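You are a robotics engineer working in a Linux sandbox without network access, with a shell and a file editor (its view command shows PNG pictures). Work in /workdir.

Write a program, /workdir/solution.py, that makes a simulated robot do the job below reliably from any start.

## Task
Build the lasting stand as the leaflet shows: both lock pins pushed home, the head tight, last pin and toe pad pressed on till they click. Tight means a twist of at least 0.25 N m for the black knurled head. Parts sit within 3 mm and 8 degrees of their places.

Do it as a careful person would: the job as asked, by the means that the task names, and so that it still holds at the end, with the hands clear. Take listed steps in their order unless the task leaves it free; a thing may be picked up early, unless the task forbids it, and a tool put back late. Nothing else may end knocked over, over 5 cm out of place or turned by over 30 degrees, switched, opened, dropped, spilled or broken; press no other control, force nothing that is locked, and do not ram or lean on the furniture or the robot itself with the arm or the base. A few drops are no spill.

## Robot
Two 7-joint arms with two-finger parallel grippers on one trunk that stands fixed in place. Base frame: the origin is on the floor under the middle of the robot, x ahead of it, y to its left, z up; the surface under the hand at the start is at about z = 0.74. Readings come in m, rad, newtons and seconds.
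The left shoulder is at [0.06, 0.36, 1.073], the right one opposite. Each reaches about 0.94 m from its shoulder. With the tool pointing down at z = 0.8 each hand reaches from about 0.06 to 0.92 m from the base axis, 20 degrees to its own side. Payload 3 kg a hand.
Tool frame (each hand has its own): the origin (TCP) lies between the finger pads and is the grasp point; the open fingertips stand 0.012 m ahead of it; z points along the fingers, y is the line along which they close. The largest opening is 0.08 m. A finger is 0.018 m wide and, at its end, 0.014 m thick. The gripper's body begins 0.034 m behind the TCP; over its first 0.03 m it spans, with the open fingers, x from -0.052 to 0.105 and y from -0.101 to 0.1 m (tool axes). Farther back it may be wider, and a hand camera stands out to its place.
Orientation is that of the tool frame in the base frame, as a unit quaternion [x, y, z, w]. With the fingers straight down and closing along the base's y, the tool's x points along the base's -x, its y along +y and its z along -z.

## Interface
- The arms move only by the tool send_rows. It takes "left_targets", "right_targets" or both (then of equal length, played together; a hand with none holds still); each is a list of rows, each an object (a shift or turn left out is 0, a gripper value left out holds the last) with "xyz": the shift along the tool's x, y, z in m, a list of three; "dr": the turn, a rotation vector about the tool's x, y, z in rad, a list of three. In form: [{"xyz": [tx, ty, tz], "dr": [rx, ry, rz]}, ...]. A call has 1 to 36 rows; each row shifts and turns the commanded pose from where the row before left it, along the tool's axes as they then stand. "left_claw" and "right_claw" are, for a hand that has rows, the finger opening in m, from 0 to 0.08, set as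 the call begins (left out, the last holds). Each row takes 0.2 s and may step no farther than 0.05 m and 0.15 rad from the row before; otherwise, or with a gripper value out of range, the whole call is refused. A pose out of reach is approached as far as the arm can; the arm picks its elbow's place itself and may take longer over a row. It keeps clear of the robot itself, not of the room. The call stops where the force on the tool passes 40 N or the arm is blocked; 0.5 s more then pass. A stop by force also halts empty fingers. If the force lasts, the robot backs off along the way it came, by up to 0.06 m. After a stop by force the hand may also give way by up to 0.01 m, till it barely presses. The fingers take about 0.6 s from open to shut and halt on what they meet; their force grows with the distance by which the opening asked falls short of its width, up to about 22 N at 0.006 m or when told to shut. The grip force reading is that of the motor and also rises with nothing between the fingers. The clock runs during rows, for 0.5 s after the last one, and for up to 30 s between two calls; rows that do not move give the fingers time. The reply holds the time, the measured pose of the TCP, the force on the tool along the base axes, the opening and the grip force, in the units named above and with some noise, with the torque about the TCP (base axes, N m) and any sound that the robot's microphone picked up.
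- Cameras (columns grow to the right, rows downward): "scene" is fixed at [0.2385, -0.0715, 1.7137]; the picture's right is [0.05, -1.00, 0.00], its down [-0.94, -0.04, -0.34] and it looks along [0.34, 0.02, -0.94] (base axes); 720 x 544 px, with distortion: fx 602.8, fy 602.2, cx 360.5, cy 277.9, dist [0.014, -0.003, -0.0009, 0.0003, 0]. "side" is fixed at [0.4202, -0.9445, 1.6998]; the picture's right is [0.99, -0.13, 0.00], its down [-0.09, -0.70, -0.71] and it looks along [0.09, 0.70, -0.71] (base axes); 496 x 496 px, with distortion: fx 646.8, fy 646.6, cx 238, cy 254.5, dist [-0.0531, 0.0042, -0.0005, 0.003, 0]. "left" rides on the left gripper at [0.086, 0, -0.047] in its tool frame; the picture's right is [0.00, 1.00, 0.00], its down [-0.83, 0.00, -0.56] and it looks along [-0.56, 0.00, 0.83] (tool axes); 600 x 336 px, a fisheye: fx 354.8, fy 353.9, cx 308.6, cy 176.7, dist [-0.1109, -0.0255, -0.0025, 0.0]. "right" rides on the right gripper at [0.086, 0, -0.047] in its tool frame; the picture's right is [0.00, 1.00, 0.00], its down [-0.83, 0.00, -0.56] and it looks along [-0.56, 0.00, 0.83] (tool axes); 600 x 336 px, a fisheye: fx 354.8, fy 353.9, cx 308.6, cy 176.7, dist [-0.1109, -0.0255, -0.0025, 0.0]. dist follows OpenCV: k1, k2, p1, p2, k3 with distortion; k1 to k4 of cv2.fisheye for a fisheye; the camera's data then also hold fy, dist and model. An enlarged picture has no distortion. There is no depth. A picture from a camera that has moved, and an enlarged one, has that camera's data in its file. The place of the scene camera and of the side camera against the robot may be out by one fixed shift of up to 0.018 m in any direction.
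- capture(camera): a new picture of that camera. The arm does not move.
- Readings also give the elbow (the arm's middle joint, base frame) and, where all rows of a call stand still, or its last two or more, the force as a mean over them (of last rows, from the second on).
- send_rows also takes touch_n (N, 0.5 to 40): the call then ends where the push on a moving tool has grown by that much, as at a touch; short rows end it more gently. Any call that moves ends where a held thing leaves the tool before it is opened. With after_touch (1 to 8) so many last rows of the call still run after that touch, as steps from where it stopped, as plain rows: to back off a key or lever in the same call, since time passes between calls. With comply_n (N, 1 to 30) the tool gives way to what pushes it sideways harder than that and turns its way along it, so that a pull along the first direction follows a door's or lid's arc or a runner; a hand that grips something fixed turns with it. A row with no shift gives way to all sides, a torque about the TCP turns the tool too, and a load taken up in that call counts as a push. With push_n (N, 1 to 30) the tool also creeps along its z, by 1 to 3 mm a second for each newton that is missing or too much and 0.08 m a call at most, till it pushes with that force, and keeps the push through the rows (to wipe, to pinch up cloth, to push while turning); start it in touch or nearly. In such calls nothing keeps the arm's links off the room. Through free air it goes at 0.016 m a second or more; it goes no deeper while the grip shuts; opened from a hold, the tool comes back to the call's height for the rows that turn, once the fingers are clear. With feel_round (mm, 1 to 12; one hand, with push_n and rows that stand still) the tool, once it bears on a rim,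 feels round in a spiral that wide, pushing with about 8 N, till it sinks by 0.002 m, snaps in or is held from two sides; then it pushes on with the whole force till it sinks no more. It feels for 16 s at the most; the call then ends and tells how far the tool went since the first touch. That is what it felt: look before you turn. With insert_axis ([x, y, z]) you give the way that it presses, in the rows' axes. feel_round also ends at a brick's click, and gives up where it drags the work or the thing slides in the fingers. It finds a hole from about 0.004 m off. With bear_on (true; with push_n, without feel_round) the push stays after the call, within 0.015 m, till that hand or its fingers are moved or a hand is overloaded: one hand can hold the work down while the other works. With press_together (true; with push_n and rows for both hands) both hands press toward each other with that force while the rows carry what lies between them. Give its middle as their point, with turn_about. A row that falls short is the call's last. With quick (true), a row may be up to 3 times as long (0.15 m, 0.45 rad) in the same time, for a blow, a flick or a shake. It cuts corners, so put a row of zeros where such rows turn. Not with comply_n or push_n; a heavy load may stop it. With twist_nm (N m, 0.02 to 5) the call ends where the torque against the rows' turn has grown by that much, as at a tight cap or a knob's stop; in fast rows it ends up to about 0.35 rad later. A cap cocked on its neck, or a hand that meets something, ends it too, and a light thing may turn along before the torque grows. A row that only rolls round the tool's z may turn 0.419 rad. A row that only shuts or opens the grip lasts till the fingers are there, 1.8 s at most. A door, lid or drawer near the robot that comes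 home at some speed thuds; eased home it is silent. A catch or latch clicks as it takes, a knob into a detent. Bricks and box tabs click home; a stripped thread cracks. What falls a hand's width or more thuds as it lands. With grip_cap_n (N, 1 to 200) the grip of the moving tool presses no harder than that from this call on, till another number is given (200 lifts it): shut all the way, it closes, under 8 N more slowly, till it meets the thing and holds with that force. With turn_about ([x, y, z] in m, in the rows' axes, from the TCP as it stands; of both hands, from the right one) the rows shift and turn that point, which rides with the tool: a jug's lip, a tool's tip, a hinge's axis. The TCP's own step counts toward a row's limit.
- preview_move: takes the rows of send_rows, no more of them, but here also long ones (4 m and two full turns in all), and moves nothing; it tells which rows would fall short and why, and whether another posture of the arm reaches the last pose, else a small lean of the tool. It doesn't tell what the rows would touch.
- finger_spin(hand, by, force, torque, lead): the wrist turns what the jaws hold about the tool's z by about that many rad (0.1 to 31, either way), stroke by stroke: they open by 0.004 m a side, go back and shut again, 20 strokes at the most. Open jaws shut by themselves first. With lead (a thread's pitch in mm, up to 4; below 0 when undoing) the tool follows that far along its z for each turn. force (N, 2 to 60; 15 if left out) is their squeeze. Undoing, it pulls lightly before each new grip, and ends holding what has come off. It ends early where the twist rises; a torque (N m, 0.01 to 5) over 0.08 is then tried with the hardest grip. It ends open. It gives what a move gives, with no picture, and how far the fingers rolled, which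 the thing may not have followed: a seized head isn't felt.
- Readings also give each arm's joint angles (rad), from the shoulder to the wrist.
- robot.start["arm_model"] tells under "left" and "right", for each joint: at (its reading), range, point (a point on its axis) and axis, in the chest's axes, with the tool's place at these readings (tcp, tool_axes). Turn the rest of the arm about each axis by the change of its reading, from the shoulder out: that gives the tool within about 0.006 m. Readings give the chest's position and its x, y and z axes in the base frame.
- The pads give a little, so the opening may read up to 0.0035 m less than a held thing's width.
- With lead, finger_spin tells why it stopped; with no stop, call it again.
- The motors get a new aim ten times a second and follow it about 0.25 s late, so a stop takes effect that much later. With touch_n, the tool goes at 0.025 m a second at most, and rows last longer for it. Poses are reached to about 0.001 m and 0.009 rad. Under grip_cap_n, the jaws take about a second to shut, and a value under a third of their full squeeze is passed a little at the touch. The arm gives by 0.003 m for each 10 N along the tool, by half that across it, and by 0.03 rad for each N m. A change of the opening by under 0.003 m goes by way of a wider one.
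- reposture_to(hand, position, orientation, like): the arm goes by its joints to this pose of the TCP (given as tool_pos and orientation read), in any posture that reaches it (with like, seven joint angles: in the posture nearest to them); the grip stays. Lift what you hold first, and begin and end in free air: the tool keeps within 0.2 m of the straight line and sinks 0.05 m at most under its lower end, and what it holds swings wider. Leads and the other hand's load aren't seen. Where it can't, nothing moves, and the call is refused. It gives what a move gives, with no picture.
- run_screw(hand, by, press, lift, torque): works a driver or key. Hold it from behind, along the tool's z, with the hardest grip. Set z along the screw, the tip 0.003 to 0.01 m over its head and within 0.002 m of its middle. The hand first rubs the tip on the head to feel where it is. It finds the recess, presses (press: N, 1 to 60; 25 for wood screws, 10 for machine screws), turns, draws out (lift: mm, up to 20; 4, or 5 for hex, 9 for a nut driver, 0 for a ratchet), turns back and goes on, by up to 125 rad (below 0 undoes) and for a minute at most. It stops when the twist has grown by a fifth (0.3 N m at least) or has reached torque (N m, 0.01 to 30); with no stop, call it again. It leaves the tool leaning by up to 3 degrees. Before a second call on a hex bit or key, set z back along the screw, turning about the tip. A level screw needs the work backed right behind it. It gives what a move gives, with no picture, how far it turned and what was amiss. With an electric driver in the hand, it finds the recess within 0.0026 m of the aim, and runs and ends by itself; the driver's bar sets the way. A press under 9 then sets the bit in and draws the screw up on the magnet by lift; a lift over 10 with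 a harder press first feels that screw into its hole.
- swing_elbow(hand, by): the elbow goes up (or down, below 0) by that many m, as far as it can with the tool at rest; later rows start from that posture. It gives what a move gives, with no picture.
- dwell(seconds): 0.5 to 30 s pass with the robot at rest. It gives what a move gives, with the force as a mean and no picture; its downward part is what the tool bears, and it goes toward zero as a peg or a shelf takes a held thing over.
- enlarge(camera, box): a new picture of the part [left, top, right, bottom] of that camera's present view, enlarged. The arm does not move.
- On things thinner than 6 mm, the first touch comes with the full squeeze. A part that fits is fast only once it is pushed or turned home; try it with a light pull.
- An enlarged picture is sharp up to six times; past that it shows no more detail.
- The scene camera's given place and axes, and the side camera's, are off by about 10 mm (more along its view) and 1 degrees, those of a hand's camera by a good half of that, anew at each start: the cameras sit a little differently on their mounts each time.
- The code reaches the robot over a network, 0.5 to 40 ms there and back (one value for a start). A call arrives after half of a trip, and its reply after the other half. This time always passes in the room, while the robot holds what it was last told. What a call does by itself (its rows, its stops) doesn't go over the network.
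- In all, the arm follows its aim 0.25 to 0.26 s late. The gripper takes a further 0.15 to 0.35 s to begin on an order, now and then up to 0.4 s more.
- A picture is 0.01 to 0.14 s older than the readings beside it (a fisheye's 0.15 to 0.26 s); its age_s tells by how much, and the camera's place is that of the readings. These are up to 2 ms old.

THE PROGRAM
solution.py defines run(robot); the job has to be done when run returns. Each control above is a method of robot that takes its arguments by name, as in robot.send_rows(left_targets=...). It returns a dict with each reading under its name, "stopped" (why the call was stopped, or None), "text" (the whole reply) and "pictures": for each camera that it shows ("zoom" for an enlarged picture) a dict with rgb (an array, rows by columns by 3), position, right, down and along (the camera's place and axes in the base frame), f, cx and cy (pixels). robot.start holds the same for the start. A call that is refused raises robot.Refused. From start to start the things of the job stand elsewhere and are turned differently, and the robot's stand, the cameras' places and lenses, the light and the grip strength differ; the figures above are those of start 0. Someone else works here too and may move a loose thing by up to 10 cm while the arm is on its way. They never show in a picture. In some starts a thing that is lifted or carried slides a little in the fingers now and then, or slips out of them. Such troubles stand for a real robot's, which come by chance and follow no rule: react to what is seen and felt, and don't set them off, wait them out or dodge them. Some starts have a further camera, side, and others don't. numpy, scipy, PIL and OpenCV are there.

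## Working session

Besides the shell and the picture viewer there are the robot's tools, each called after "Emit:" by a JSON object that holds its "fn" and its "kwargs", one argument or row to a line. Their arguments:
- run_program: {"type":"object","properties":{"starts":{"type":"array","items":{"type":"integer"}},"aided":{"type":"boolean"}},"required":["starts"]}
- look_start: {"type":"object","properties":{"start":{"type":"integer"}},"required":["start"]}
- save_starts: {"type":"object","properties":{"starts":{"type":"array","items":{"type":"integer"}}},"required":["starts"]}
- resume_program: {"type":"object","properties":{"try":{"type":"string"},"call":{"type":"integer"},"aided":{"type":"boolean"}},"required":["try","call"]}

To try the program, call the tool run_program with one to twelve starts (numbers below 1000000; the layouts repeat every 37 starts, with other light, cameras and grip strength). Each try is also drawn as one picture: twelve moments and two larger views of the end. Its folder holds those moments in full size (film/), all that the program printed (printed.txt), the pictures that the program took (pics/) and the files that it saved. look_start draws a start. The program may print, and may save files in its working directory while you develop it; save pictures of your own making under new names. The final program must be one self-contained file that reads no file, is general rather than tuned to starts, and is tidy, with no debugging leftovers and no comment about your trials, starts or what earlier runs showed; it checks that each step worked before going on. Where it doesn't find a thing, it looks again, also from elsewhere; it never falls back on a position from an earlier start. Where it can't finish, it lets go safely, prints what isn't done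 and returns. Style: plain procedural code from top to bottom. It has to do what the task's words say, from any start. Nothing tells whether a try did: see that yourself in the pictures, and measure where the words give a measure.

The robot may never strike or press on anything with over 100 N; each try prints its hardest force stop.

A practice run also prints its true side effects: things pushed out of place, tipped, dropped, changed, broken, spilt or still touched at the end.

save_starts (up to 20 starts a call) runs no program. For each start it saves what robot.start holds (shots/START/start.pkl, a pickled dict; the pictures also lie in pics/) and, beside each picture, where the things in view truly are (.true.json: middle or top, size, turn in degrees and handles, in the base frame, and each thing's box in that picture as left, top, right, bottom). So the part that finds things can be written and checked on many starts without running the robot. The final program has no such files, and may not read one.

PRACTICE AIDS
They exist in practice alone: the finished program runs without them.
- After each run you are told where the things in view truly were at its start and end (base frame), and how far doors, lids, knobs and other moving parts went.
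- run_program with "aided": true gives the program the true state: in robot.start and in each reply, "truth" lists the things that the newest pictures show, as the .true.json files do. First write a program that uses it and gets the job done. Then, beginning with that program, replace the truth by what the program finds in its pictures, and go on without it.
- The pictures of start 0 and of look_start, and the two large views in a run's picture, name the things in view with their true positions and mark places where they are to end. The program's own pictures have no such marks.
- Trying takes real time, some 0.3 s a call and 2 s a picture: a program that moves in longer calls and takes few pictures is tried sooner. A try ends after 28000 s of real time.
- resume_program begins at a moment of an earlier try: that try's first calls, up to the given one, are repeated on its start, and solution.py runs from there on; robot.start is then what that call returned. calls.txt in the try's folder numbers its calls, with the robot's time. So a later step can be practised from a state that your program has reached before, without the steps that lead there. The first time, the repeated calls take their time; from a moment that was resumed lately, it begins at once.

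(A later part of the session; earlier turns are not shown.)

Emit:
{"fn": "run_program", "kwargs": {
  "starts": [216,217,218,219,220,221,222,223,224,225,226,227]
}}

```text
start 216: the program ran to its end; ended at 906 s after 626 calls; force stops 0; side effects: none; picture: runs/062_start216/film.png
truly, at the start (base frame, m): steel column middle [0.694, 0.342, 0.823], turned -89.0 degrees; red lock pin middle [0.525, -0.12, 0.765], turned -90.0 degrees; yellow tack holder middle [0.454, 0.312, 0.765], turned 175.0 degrees; brass height ring middle [0.645, 0.41, 0.76], turned 31.0 degrees; blue toe arm middle [0.431, -0.044, 0.767], turned -94.0 degrees; square toe post middle [0.69, -0.13, 0.801], turned -90.0 degrees; white lock pin middle [0.52, -0.19, 0.765], turned -90.0 degrees; black knurled head middle [0.73, 0.126, 0.77], turned -80.0 degrees; steel last pin middle [0.69, -0.23, 0.792], turned -90.0 degrees; rubber toe pad middle [0.56, -0.308, 0.755], turned -87.0 degrees; black heel top piece middle [0.707, -0.357, 0.759], turned 0.0 degrees; green cast foot middle [0.625, 0.071, 0.785], turned -90.0 degrees; stand kit board middle [0.605, 0.07, 0.759], turned -90.0 degrees; orange heel lift middle [0.703, -0.438, 0.758], turned 0.0 degrees; left-foot cork filler middle [0.814, -0.356, 0.757], turned 0.0 degrees; cream heel lift middle [0.783, -0.438, 0.758], turned 0.0 degrees
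truly, at the end (base frame, m): steel column middle [0.625, 0.114, 0.846], turned -90.0 degrees; red lock pin middle [0.606, 0.115, 0.799], turned -91.0 degrees; yellow tack holder middle [0.626, 0.15, 0.868], turned -90.0 degrees; brass height ring middle [0.625, 0.113, 0.872], turned 91.0 degrees; blue toe arm middle [0.625, 0.04, 0.898], turned -90.0 degrees; square toe post middle [0.625, -0.037, 0.928], turned -90.0 degrees; white lock pin middle [0.606, -0.037, 0.902], turned -88.0 degrees; black knurled head middle [0.625, 0.113, 0.916], turned -15.0 degrees; steel last pin middle [0.626, 0.112, 0.95], turned 32.0 degrees; rubber toe pad middle [0.625, -0.038, 0.977], turned -90.0 degrees; orange heel lift middle [0.703, -0.438, 0.758], turned 0.0 degrees; black heel top piece middle [0.707, -0.357, 0.759], turned 0.0 degrees
The stand is built.

start 217: the program ran to its end; ended at 963 s after 690 calls; force stops 0; side effects: none; picture: runs/062_start217/film.png
truly, at the start (base frame, m): steel column middle [0.831, 0.406, 0.823], turned 145.0 degrees; red lock pin middle [0.625, -0.12, 0.765], turned -90.0 degrees; yellow tack holder middle [0.566, 0.332, 0.765], turned -18.0 degrees; brass height ring middle [0.526, 0.24, 0.746], turned 41.0 degrees; blue toe arm middle [0.603, 0.067, 0.775], turned -90.0 degrees; square toe post middle [0.79, -0.13, 0.801], turned -90.0 degrees; white lock pin middle [0.62, -0.19, 0.765], turned -90.0 degrees; black knurled head middle [0.56, -0.221, 0.77], turned -79.0 degrees; steel last pin middle [0.79, -0.23, 0.792], turned -90.0 degrees; rubber toe pad middle [0.536, -0.086, 0.749], turned 170.0 degrees; black heel top piece middle [0.807, -0.357, 0.759], turned 0.0 degrees; orange heel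 lift middle [0.803, -0.438, 0.758], turned 0.0 degrees; left-foot cork filler middle [0.914, -0.356, 0.757], turned 0.0 degrees; green cast foot middle [0.725, 0.071, 0.785], turned -90.0 degrees; cream heel lift middle [0.883, -0.438, 0.758], turned 0.0 degrees; stand kit board middle [0.705, 0.07, 0.759], turned -90.0 degrees
truly, at the end (base frame, m): steel column middle [0.725, 0.114, 0.846], turned 90.0 degrees; red lock pin middle [0.705, 0.115, 0.799], turned -89.0 degrees; yellow tack holder middle [0.726, 0.151, 0.868], turned -90.0 degrees; brass height ring middle [0.725, 0.113, 0.872], turned 84.0 degrees; blue toe arm middle [0.725, 0.04, 0.898], turned -91.0 degrees; square toe post middle [0.723, -0.037, 0.928], turned 89.0 degrees; white lock pin middle [0.705, -0.036, 0.902], turned -90.0 degrees; black knurled head middle [0.725, 0.113, 0.916], turned 67.0 degrees; steel last pin middle [0.725, 0.112, 0.95], turned 151.0 degrees; rubber toe pad middle [0.723, -0.038, 0.977], turned 89.0 degrees
The stand is built.

start 218: the program ran to its end; ended at 877 s after 601 calls; force stops 0; side effects: none; picture: runs/062_start218/film.png
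truly, at the start (base frame, m): steel column middle [0.476, 0.109, 0.823], turned 89.0 degrees; red lock pin middle [0.475, -0.22, 0.765], turned -90.0 degrees; yellow tack holder middle [0.492, 0.257, 0.765], turned -166.0 degrees; brass height ring middle [0.595, 0.307, 0.76], turned -15.0 degrees; blue toe arm middle [0.418, 0.051, 0.775], turned 89.0 degrees; square toe post middle [0.64, -0.23, 0.801], turned -90.0 degrees; white lock pin middle [0.47, -0.29, 0.765], turned -90.0 degrees; black knurled head middle [0.479, -0.412, 0.762], turned -109.0 degrees; steel last pin middle [0.64, -0.33, 0.792], turned -90.0 degrees; rubber toe pad middle [0.411, -0.258, 0.763], turned -9.0 degrees; green cast foot middle [0.575, -0.029, 0.785], turned -90.0 degrees; black heel top piece middle [0.658, -0.457, 0.759], turned 0.0 degrees; stand kit board middle [0.555, -0.03, 0.759], turned -90.0 degrees; left-foot cork filler middle [0.764, -0.456, 0.757], turned 0.0 degrees; stand leaflet middle [0.889, 0.096, 0.873], turned -88.0 degrees
truly, at the end (base frame, m): steel column middle [0.575, 0.014, 0.846], turned -90.0 degrees; red lock pin middle [0.556, 0.015, 0.799], turned -89.0 degrees; yellow tack holder middle [0.576, 0.05, 0.868], turned -90.0 degrees; brass height ring middle [0.575, 0.013, 0.872], turned 176.0 degrees; blue toe arm middle [0.574, -0.06, 0.898], turned -91.0 degrees; square toe post middle [0.573, -0.137, 0.928], turned -91.0 degrees; white lock pin middle [0.555, -0.136, 0.902], turned -90.0 degrees; black knurled head middle [0.575, 0.013, 0.916], turned 86.0 degrees; steel last pin middle [0.575, 0.012, 0.95], turned -145.0 degrees; rubber toe pad middle [0.573, -0.138, 0.977], turned 89.0 degrees; black heel top piece middle [0.658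, -0.457, 0.759], turned 0.0 degrees; orange heel lift middle [0.653, -0.538, 0.758], turned 0.0 degrees; cream heel lift middle [0.733, -0.538, 0.758], turned 0.0 degrees; left-foot cork filler middle [0.764, -0.456, 0.757], turned 0.0 degrees
The stand is built.

start 219: the program ran to its end; ended at 927 s after 652 calls; force stops 0; side effects: none; picture: runs/062_start219/film.png
truly, at the start (base frame, m): steel column middle [0.647, 0.274, 0.823], turned 144.0 degrees; red lock pin middle [0.675, -0.12, 0.765], turned -90.0 degrees; yellow tack holder middle [0.84, 0.396, 0.765], turned 80.0 degrees; brass height ring middle [0.756, 0.238, 0.76], turned -100.0 degrees; blue toe arm middle [0.619, 0.092, 0.775], turned 58.0 degrees; square toe post middle [0.84, -0.13, 0.801], turned -90.0 degrees; white lock pin middle [0.67, -0.19, 0.765], turned -90.0 degrees; black knurled head middle [0.933, -0.265, 0.758], turned -88.0 degrees; steel last pin middle [0.84, -0.23, 0.792], turned -90.0 degrees; rubber toe pad middle [0.679, -0.255, 0.763], turned 116.0 degrees
truly, at the end (base frame, m): steel column middle [0.775, 0.114, 0.846], turned -90.0 degrees; red lock pin middle [0.756, 0.115, 0.799], turned -89.0 degrees; yellow tack holder middle [0.775, 0.15, 0.868], turned -90.0 degrees; brass height ring middle [0.776, 0.113, 0.872], turned 78.0 degrees; blue toe arm middle [0.775, 0.04, 0.898], turned -91.0 degrees; square toe post middle [0.773, -0.038, 0.928], turned -91.0 degrees; white lock pin middle [0.755, -0.037, 0.902], turned -90.0 degrees; black knurled head middle [0.775, 0.112, 0.916], turned 118.0 degrees; steel last pin middle [0.775, 0.112, 0.95], turned -85.0 degrees; rubber toe pad middle [0.773, -0.039, 0.977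], turned 89.0 degrees
The stand is built.

start 220: the program ran to its end; ended at 935 s after 644 calls; force stops 0; side effects: none; picture: runs/062_start220/film.png
truly, at the start (base frame, m): steel column middle [0.787, 0.437, 0.823], turned -177.0 degrees; red lock pin middle [0.575, -0.07, 0.765], turned -90.0 degrees; yellow tack holder middle [0.518, 0.445, 0.765], turned 38.0 degrees; brass height ring middle [0.654, 0.313, 0.76], turned -135.0 degrees; blue toe arm middle [0.507, 0.126, 0.776], turned 121.0 degrees; square toe post middle [0.74, -0.08, 0.801], turned -90.0 degrees; white lock pin middle [0.57, -0.14, 0.765], turned -90.0 degrees; black knurled head middle [0.839, -0.082, 0.759], turned -94.0 degrees; steel last pin middle [0.74, -0.18, 0.792], turned -90.0 degrees; rubber toe pad middle [0.592, -0.203, 0.763], turned 162.0 degrees; green cast foot middle [0.675, 0.121, 0.785], turned -90.0 degrees
truly, at the end (base frame, m): steel column middle [0.675, 0.164, 0.846], turned -90.0 degrees; red lock pin middle [0.655, 0.165, 0.799], turned -89.0 degrees; yellow tack holder middle [0.675, 0.2, 0.868], turned -90.0 degrees; brass height ring middle [0.675, 0.163, 0.872], turned 179.0 degrees; blue toe arm middle [0.674, 0.09, 0.898], turned -91.0 degrees; square toe post middle [0.673, 0.012, 0.928], turned 89.0 degrees; white lock pin middle [0.655, 0.013, 0.902], turned -89.0 degrees; black knurled head middle [0.675, 0.162, 0.916], turned 99.0 degrees; steel last pin middle [0.675, 0.162, 0.95], turned -149.0 degrees; rubber toe pad middle [0.673, 0.011, 0.977], turned 89.0 degrees; orange heel lift middle [0.753, -0.388, 0.758], turned 0.0 degrees; black heel top piece middle [0.757, -0.307, 0.759], turned 0.0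 degrees
The stand is built.

start 221: the program ran to its end; ended at 893 s after 593 calls; force stops 0; side effects: none; picture: runs/062_start221/film.png
truly, at the start (base frame, m): steel column middle [0.596, 0.143, 0.823], turned 85.0 degrees; red lock pin middle [0.525, -0.22, 0.765], turned -90.0 degrees; yellow tack holder middle [0.537, 0.291, 0.765], turned 112.0 degrees; brass height ring middle [0.438, 0.12, 0.753], turned -92.0 degrees; blue toe arm middle [0.503, -0.033, 0.775], turned -90.0 degrees; square toe post middle [0.69, -0.23, 0.801], turned -90.0 degrees; white lock pin middle [0.52, -0.29, 0.765], turned -90.0 degrees; black knurled head middle [0.785, -0.321, 0.756], turned -91.0 degrees; steel last pin middle [0.69, -0.33, 0.792], turned -90.0 degrees; rubber toe pad middle [0.434, -0.32, 0.756], turned -149.0 degrees; green cast foot middle [0.625, -0.029, 0.785], turned -90.0 degrees; stand kit board middle [0.605, -0.03, 0.759], turned -90.0 degrees; black heel top piece middle [0.708, -0.457, 0.759], turned 0.0 degrees; left-foot cork filler middle [0.814, -0.456, 0.757], turned 0.0 degrees; orange heel lift middle [0.703, -0.538, 0.758], turned 0.0 degrees; cream heel lift middle [0.783, -0.538, 0.758], turned 0.0 degrees
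truly, at the end (base frame, m): steel column middle [0.625, 0.014, 0.846], turned 90.0 degrees; red lock pin middle [0.606, 0.015, 0.799], turned -89.0 degrees; yellow tack holder middle [0.625, 0.051, 0.868], turned -90.0 degrees; brass height ring middle [0.625, 0.013, 0.872], turned -161.0 degrees; blue toe arm middle [0.624, -0.06, 0.898], turned -91.0 degrees; square toe post middle [0.622, -0.137, 0.928], turned -91.0 degrees; white lock pin middle [0.604, -0.136, 0.902], turned -91.0 degrees; black knurled head middle [0.625, 0.013, 0.916], turned 39.0 degrees; steel last pin middle [0.625, 0.012, 0.95], turned -176.0 degrees; rubber toe pad middle [0.622, -0.138, 0.977], turned -90.0 degrees; orange heel lift middle [0.703, -0.538, 0.758], turned 0.0 degrees; black heel top piece middle [0.708, -0.457, 0.759], turned 0.0 degrees
The stand is built.

start 222: the program ran to its end; ended at 1071 s after 739 calls; force stops 0; side effects: none; picture: runs/062_start222/film.png
truly, at the start (base frame, m): steel column middle [0.467, 0.146, 0.823], turned 48.0 degrees; red lock pin middle [0.525, -0.22, 0.765], turned -90.0 degrees; yellow tack holder middle [0.601, 0.175, 0.765], turned 82.0 degrees; brass height ring middle [0.472, 0.282, 0.76], turned -149.0 degrees; blue toe arm middle [0.474, -0.007, 0.775], turned -74.0 degrees; square toe post middle [0.69, -0.23, 0.801], turned -90.0 degrees; white lock pin middle [0.52, -0.29, 0.765], turned -90.0 degrees; black knurled head middle [0.628, -0.218, 0.77], turned -131.0 degrees; steel last pin middle [0.69, -0.33, 0.792], turned -90.0 degrees; rubber toe pad middle [0.55, -0.376, 0.763], turned 124.0 degrees; stand kit board middle [0.605, -0.03, 0.759], turned -90.0 degrees; black heel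 top piece middle [0.708, -0.457, 0.759], turned 0.0 degrees; green cast foot middle [0.625, -0.029, 0.785], turned -90.0 degrees; left-foot cork filler middle [0.814, -0.456, 0.757], turned 0.0 degrees; orange heel lift middle [0.703, -0.538, 0.758], turned 0.0 degrees; cream heel lift middle [0.783, -0.538, 0.758], turned 0.0 degrees
truly, at the end (base frame, m): steel column middle [0.626, 0.014, 0.846], turned -90.0 degrees; red lock pin middle [0.606, 0.015, 0.799], turned -92.0 degrees; yellow tack holder middle [0.626, 0.05, 0.868], turned -90.0 degrees; brass height ring middle [0.626, 0.012, 0.872], turned -171.0 degrees; blue toe arm middle [0.626, -0.06, 0.898], turned -90.0 degrees; square toe post middle [0.626, -0.138, 0.928], turned -90.0 degrees; white lock pin middle [0.607, -0.137, 0.902], turned -89.0 degrees; black knurled head middle [0.626, 0.012, 0.916], turned 54.0 degrees; steel last pin middle [0.626, 0.011, 0.95], turned -97.0 degrees; rubber toe pad middle [0.627, -0.139, 0.977], turned 90.0 degrees; orange heel lift middle [0.703, -0.538, 0.758], turned 0.0 degrees; black heel top piece middle [0.708, -0.457, 0.759], turned 0.0 degrees
The stand is built.

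start 223: the program ran to its end; ended at 971 s after 687 calls; force stops 0; side effects: none; picture: runs/062_start223/film.png
truly, at the start (base frame, m): steel column middle [0.543, 0.239, 0.823], turned -29.0 degrees; red lock pin middle [0.525, -0.12, 0.765], turned -90.0 degrees; yellow tack holder middle [0.575, 0.35, 0.765], turned -47.0 degrees; brass height ring middle [0.717, 0.424, 0.76], turned 155.0 degrees; blue toe arm middle [0.504, 0.089, 0.775], turned 75.0 degrees; square toe post middle [0.69, -0.13, 0.801], turned -90.0 degrees; white lock pin middle [0.52, -0.19, 0.765], turned -90.0 degrees; black knurled head middle [0.778, -0.078, 0.756], turned -66.0 degrees; steel last pin middle [0.69, -0.23, 0.792], turned -90.0 degrees; rubber toe pad middle [0.489, -0.248, 0.763], turned -71.0 degrees; green cast foot middle [0.625, 0.071, 0.785], turned -90.0 degrees; black heel top piece middle [0.707, -0.357, 0.759], turned 0.0 degrees; stand kit board middle [0.605, 0.07, 0.759], turned -90.0 degrees; orange heel lift middle [0.703, -0.438, 0.758], turned 0.0 degrees; left-foot cork filler middle [0.814, -0.356, 0.757], turned 0.0 degrees; cream heel lift middle [0.783, -0.438, 0.758], turned 0.0 degrees
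truly, at the end (base frame, m): steel column middle [0.626, 0.114, 0.846], turned 90.0 degrees; red lock pin middle [0.607, 0.115, 0.799], turned -89.0 degrees; yellow tack holder middle [0.626, 0.151, 0.868], turned -91.0 degrees; brass height ring middle [0.626, 0.113, 0.872], turned -114.0 degrees; blue toe arm middle [0.625, 0.04, 0.898], turned -91.0 degrees; square toe post middle [0.624, -0.037, 0.928], turned -90.0 degrees; white lock pin middle [0.606, -0.036, 0.902], turned -90.0 degrees; black knurled head middle [0.626, 0.113, 0.916], turned 79.0 degrees; steel last pin middle [0.626, 0.112, 0.95], turned -176.0 degrees; rubber toe pad middle [0.624, -0.038, 0.977], turned 90.0 degrees; orange heel lift middle [0.703, -0.438, 0.758], turned 0.0 degrees; black heel top piece middle [0.707, -0.357, 0.759], turned 0.0 degrees
The stand is built.

start 224: the program ran to its end; ended at 872 s after 583 calls; force stops 0; side effects: none; picture: runs/062_start224/film.png
truly, at the start (base frame, m): steel column middle [0.561, 0.004, 0.823], turned -6.0 degrees; red lock pin middle [0.575, -0.22, 0.765], turned -90.0 degrees; yellow tack holder middle [0.539, 0.162, 0.765], turned 14.0 degrees; brass height ring middle [0.558, 0.084, 0.76], turned -85.0 degrees; blue toe arm middle [0.791, -0.179, 0.775], turned -87.0 degrees; square toe post middle [0.74, -0.23, 0.801], turned -90.0 degrees; white lock pin middle [0.57, -0.29, 0.765], turned -90.0 degrees; black knurled head middle [0.482, -0.125, 0.756], turned 175.0 degrees; steel last pin middle [0.74, -0.33, 0.792], turned -90.0 degrees; rubber toe pad middle [0.668, -0.279, 0.763], turned 132.0 degrees; black heel top piece middle [0.758, -0.457, 0.759], turned 0.0 degrees; orange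 heel lift middle [0.753, -0.538, 0.758], turned 0.0 degrees; green cast foot middle [0.675, -0.029, 0.785], turned -90.0 degrees; left-foot cork filler middle [0.864, -0.456, 0.757], turned 0.0 degrees; cream heel lift middle [0.833, -0.538, 0.758], turned 0.0 degrees; stand kit board middle [0.655, -0.03, 0.759], turned -90.0 degrees
truly, at the end (base frame, m): steel column middle [0.675, 0.011, 0.846], turned 90.0 degrees; red lock pin middle [0.655, 0.012, 0.799], turned -89.0 degrees; yellow tack holder middle [0.675, 0.047, 0.868], turned -90.0 degrees; brass height ring middle [0.675, 0.01, 0.872], turned -151.0 degrees; blue toe arm middle [0.675, -0.063, 0.898], turned -90.0 degrees; square toe post middle [0.675, -0.14, 0.928], turned -90.0 degrees; white lock pin middle [0.656, -0.14, 0.902], turned -89.0 degrees; black knurled head middle [0.675, 0.01, 0.916], turned 22.0 degrees; steel last pin middle [0.676, 0.009, 0.95], turned -79.0 degrees; rubber toe pad middle [0.676, -0.141, 0.977], turned -90.0 degrees; orange heel lift middle [0.753, -0.538, 0.758], turned 0.0 degrees; black heel top piece middle [0.758, -0.457, 0.759], turned 0.0 degrees
The stand is built.

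start 225: the program ran to its end; ended at 1026 s after 777 calls; force stops 0; side effects: none; picture: runs/062_start225/film.png
truly, at the start (base frame, m): steel column middle [0.652, 0.122, 0.823], turned -78.0 degrees; red lock pin middle [0.475, -0.22, 0.765], turned -90.0 degrees; yellow tack holder middle [0.425, 0.206, 0.765], turned 50.0 degrees; brass height ring middle [0.554, 0.305, 0.76], turned 119.0 degrees; blue toe arm middle [0.374, -0.002, 0.761], turned 94.0 degrees; square toe post middle [0.64, -0.23, 0.801], turned -90.0 degrees; white lock pin middle [0.47, -0.29, 0.765], turned -90.0 degrees; black knurled head middle [0.684, -0.221, 0.77], turned 168.0 degrees; steel last pin middle [0.64, -0.33, 0.792], turned -90.0 degrees; rubber toe pad middle [0.572, -0.284, 0.763], turned -147.0 degrees; green cast foot middle [0.575, -0.029, 0.785], turned -90.0 degrees; stand kit board middle [0.555, -0.03, 0.759], turned -90.0 degrees; stand leaflet middle [0.849, 0.088, 0.873], turned -84.0 degrees; black heel top piece middle [0.658, -0.457, 0.759], turned 0.0 degrees; orange heel lift middle [0.653, -0.538, 0.758], turned 0.0 degrees; left-foot cork filler middle [0.764, -0.456, 0.757], turned 0.0 degrees
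truly, at the end (base frame, m): steel column middle [0.584, 0.008, 0.846], turned -89.0 degrees; red lock pin middle [0.565, 0.009, 0.8], turned -88.0 degrees; yellow tack holder middle [0.584, 0.045, 0.868], turned -89.0 degrees; brass height ring middle [0.584, 0.009, 0.872], turned -99.0 degrees; blue toe arm middle [0.586, -0.066, 0.898], turned -89.0 degrees; square toe post middle [0.588, -0.144, 0.928], turned -89.0 degrees; white lock pin middle [0.569, -0.144, 0.902], turned -88.0 degrees; black knurled head middle [0.584, 0.007, 0.916], turned -60.0 degrees; steel last pin middle [0.585, 0.006, 0.95], turned 1.0 degrees; rubber toe pad middle [0.588, -0.145, 0.977], turned 90.0 degrees; black heel top piece middle [0.658, -0.457, 0.759], turned 0.0 degrees; orange heel lift middle [0.653, -0.538, 0.758], turned 0.0 degrees; cream heel lift middle [0.733, -0.538, 0.758], turned 0.0 degrees; left-foot cork filler middle [0.764, -0.456, 0.757], turned 0.0 degrees
The stand is built.

start 226: the program ran to its end; ended at 927 s after 622 calls; force stops 1, the hardest at 40 N; side effects: none; picture: runs/062_start226/film.png
truly, at the start (base frame, m): steel column middle [0.633, 0.23, 0.823], turned -98.0 degrees; red lock pin middle [0.625, -0.12, 0.765], turned -90.0 degrees; yellow tack holder middle [0.644, 0.393, 0.765], turned 46.0 degrees; brass height ring middle [0.564, 0.289, 0.76], turned -164.0 degrees; blue toe arm middle [0.561, 0.057, 0.775], turned -76.0 degrees; square toe post middle [0.79, -0.13, 0.801], turned -90.0 degrees; white lock pin middle [0.62, -0.19, 0.765], turned -90.0 degrees; black knurled head middle [0.567, -0.27, 0.77], turned 46.0 degrees; steel last pin middle [0.79, -0.23, 0.792], turned -90.0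 degrees; rubber toe pad middle [0.877, -0.271, 0.756], turned 38.0 degrees; green cast foot middle [0.725, 0.071, 0.785], turned -90.0 degrees; black heel top piece middle [0.807, -0.357, 0.759], turned 0.0 degrees; stand kit board middle [0.705, 0.07, 0.759], turned -90.0 degrees; orange heel lift middle [0.803, -0.438, 0.758], turned 0.0 degrees
truly, at the end (base frame, m): steel column middle [0.726, 0.116, 0.846], turned -90.0 degrees; red lock pin middle [0.705, 0.117, 0.799], turned -91.0 degrees; yellow tack holder middle [0.726, 0.153, 0.868], turned -90.0 degrees; brass height ring middle [0.726, 0.117, 0.872], turned 13.0 degrees; blue toe arm middle [0.725, 0.042, 0.898], turned -91.0 degrees; square toe post middle [0.724, -0.035, 0.928], turned -91.0 degrees; white lock pin middle [0.705, -0.034, 0.902], turned -90.0 degrees; black knurled head middle [0.726, 0.115, 0.916], turned 152.0 degrees; steel last pin middle [0.726, 0.114, 0.95], turned 150.0 degrees; rubber toe pad middle [0.724, -0.037, 0.977], turned 89.0 degrees
The stand is built.

start 227: the program ran to its end; ended at 824 s after 547 calls; force stops 0; side effects: none; picture: runs/062_start227/film.png
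truly, at the start (base frame, m): steel column middle [0.603, 0.279, 0.823], turned 94.0 degrees; red lock pin middle [0.525, -0.27, 0.765], turned -90.0 degrees; yellow tack holder middle [0.549, 0.164, 0.765], turned -19.0 degrees; brass height ring middle [0.725, 0.128, 0.76], turned -173.0 degrees; blue toe arm middle [0.444, -0.017, 0.773], turned 106.0 degrees; square toe post middle [0.69, -0.28, 0.801], turned -90.0 degrees; white lock pin middle [0.52, -0.34, 0.765], turned -90.0 degrees; black knurled head middle [0.623, -0.475, 0.756], turned -6.0 degrees; steel last pin middle [0.69, -0.38, 0.792], turned -90.0 degrees; rubber toe pad middle [0.767, -0.396, 0.759], turned -121.0 degrees; stand kit board middle [0.605, -0.08, 0.759], turned -90.0 degrees; green cast foot middle [0.625, -0.079, 0.785], turned -90.0 degrees; black heel top piece middle [0.689, -0.509, 0.759], turned 3.0 degrees
truly, at the end (base frame, m): steel column middle [0.625, -0.036, 0.846], turned 90.0 degrees; red lock pin middle [0.605, -0.035, 0.799], turned -91.0 degrees; yellow tack holder middle [0.625, 0.0, 0.868], turned -90.0 degrees; brass height ring middle [0.625, -0.037, 0.872], turned -125.0 degrees; blue toe arm middle [0.623, -0.11, 0.898], turned -91.0 degrees; square toe post middle [0.622, -0.188, 0.928], turned -91.0 degrees; white lock pin middle [0.603, -0.186, 0.902], turned -92.0 degrees; black knurled head middle [0.625, -0.037, 0.916], turned -63.0 degrees; steel last pin middle [0.625, -0.038, 0.95], turned 40.0 degrees; rubber toe pad middle [0.622, -0.189, 0.977], turned -91.0 degrees; black heel top piece middle [0.689, -0.509, 0.759], turned 3.0 degrees; orange heel lift middle [0.688, -0.59, 0.758], turned 3.0 degrees; cream heel lift middle [0.768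, -0.587, 0.758], turned 3.0 degrees
The stand is built.
```

```bash
cd /workdir && cmp solution.py dev/solution_final_061.py && echo identical && python3 -m py_compile solution.py && wc -l solution.py && grep -nE "open\(|np\.load|pickle|imwrite|\.save\(|truth|start [0-9]|DEBUG" solution.py; ls runs | grep '^062'; for d in runs/062_*; do echo "== $d"; tail -n 3 $d/printed.txt; done; ls runs/062_start225
```

```text
identical
1806 solution.py
062_start216
062_start217
062_start218
062_start219
062_start220
062_start221
062_start222
062_start223
062_start224
062_start225
062_start226
062_start227
== runs/062_start216
The stand is built.
== runs/062_start217
The stand is built.
== runs/062_start218
The stand is built.
== runs/062_start219
The stand is built.
== runs/062_start220
The stand is built.
== runs/062_start221
The stand is built.
== runs/062_start222
The stand is built.
== runs/062_start223
The stand is built.
== runs/062_start224
The stand is built.
== runs/062_start225
The stand is built.
== runs/062_start226
The stand is built.
== runs/062_start227
The stand is built.
calls.txt
film
film.png
pics
printed.txt
solution.py
```

View /workdir/runs/062_start225/film.png

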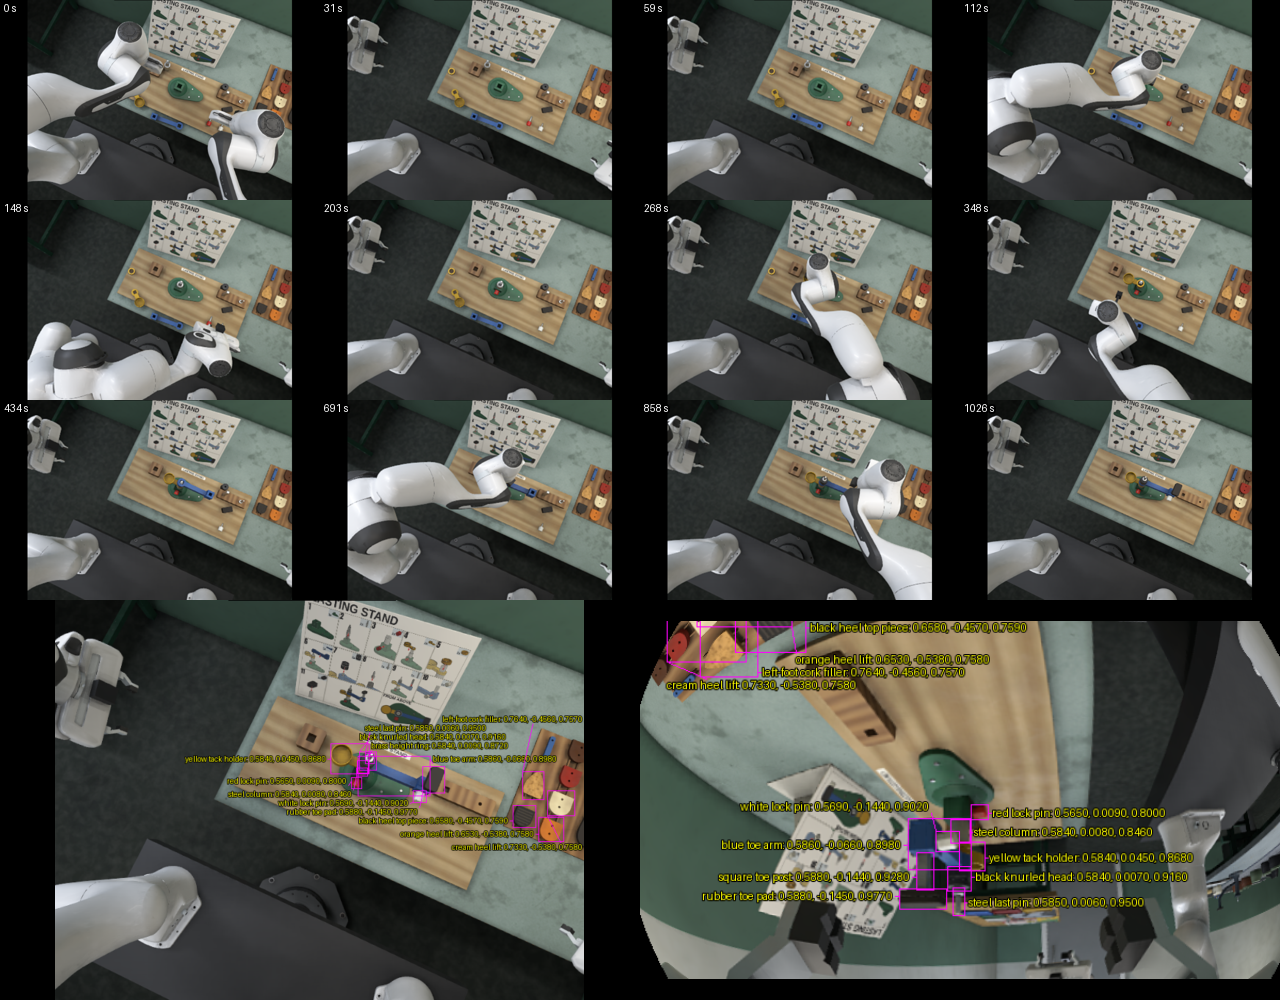

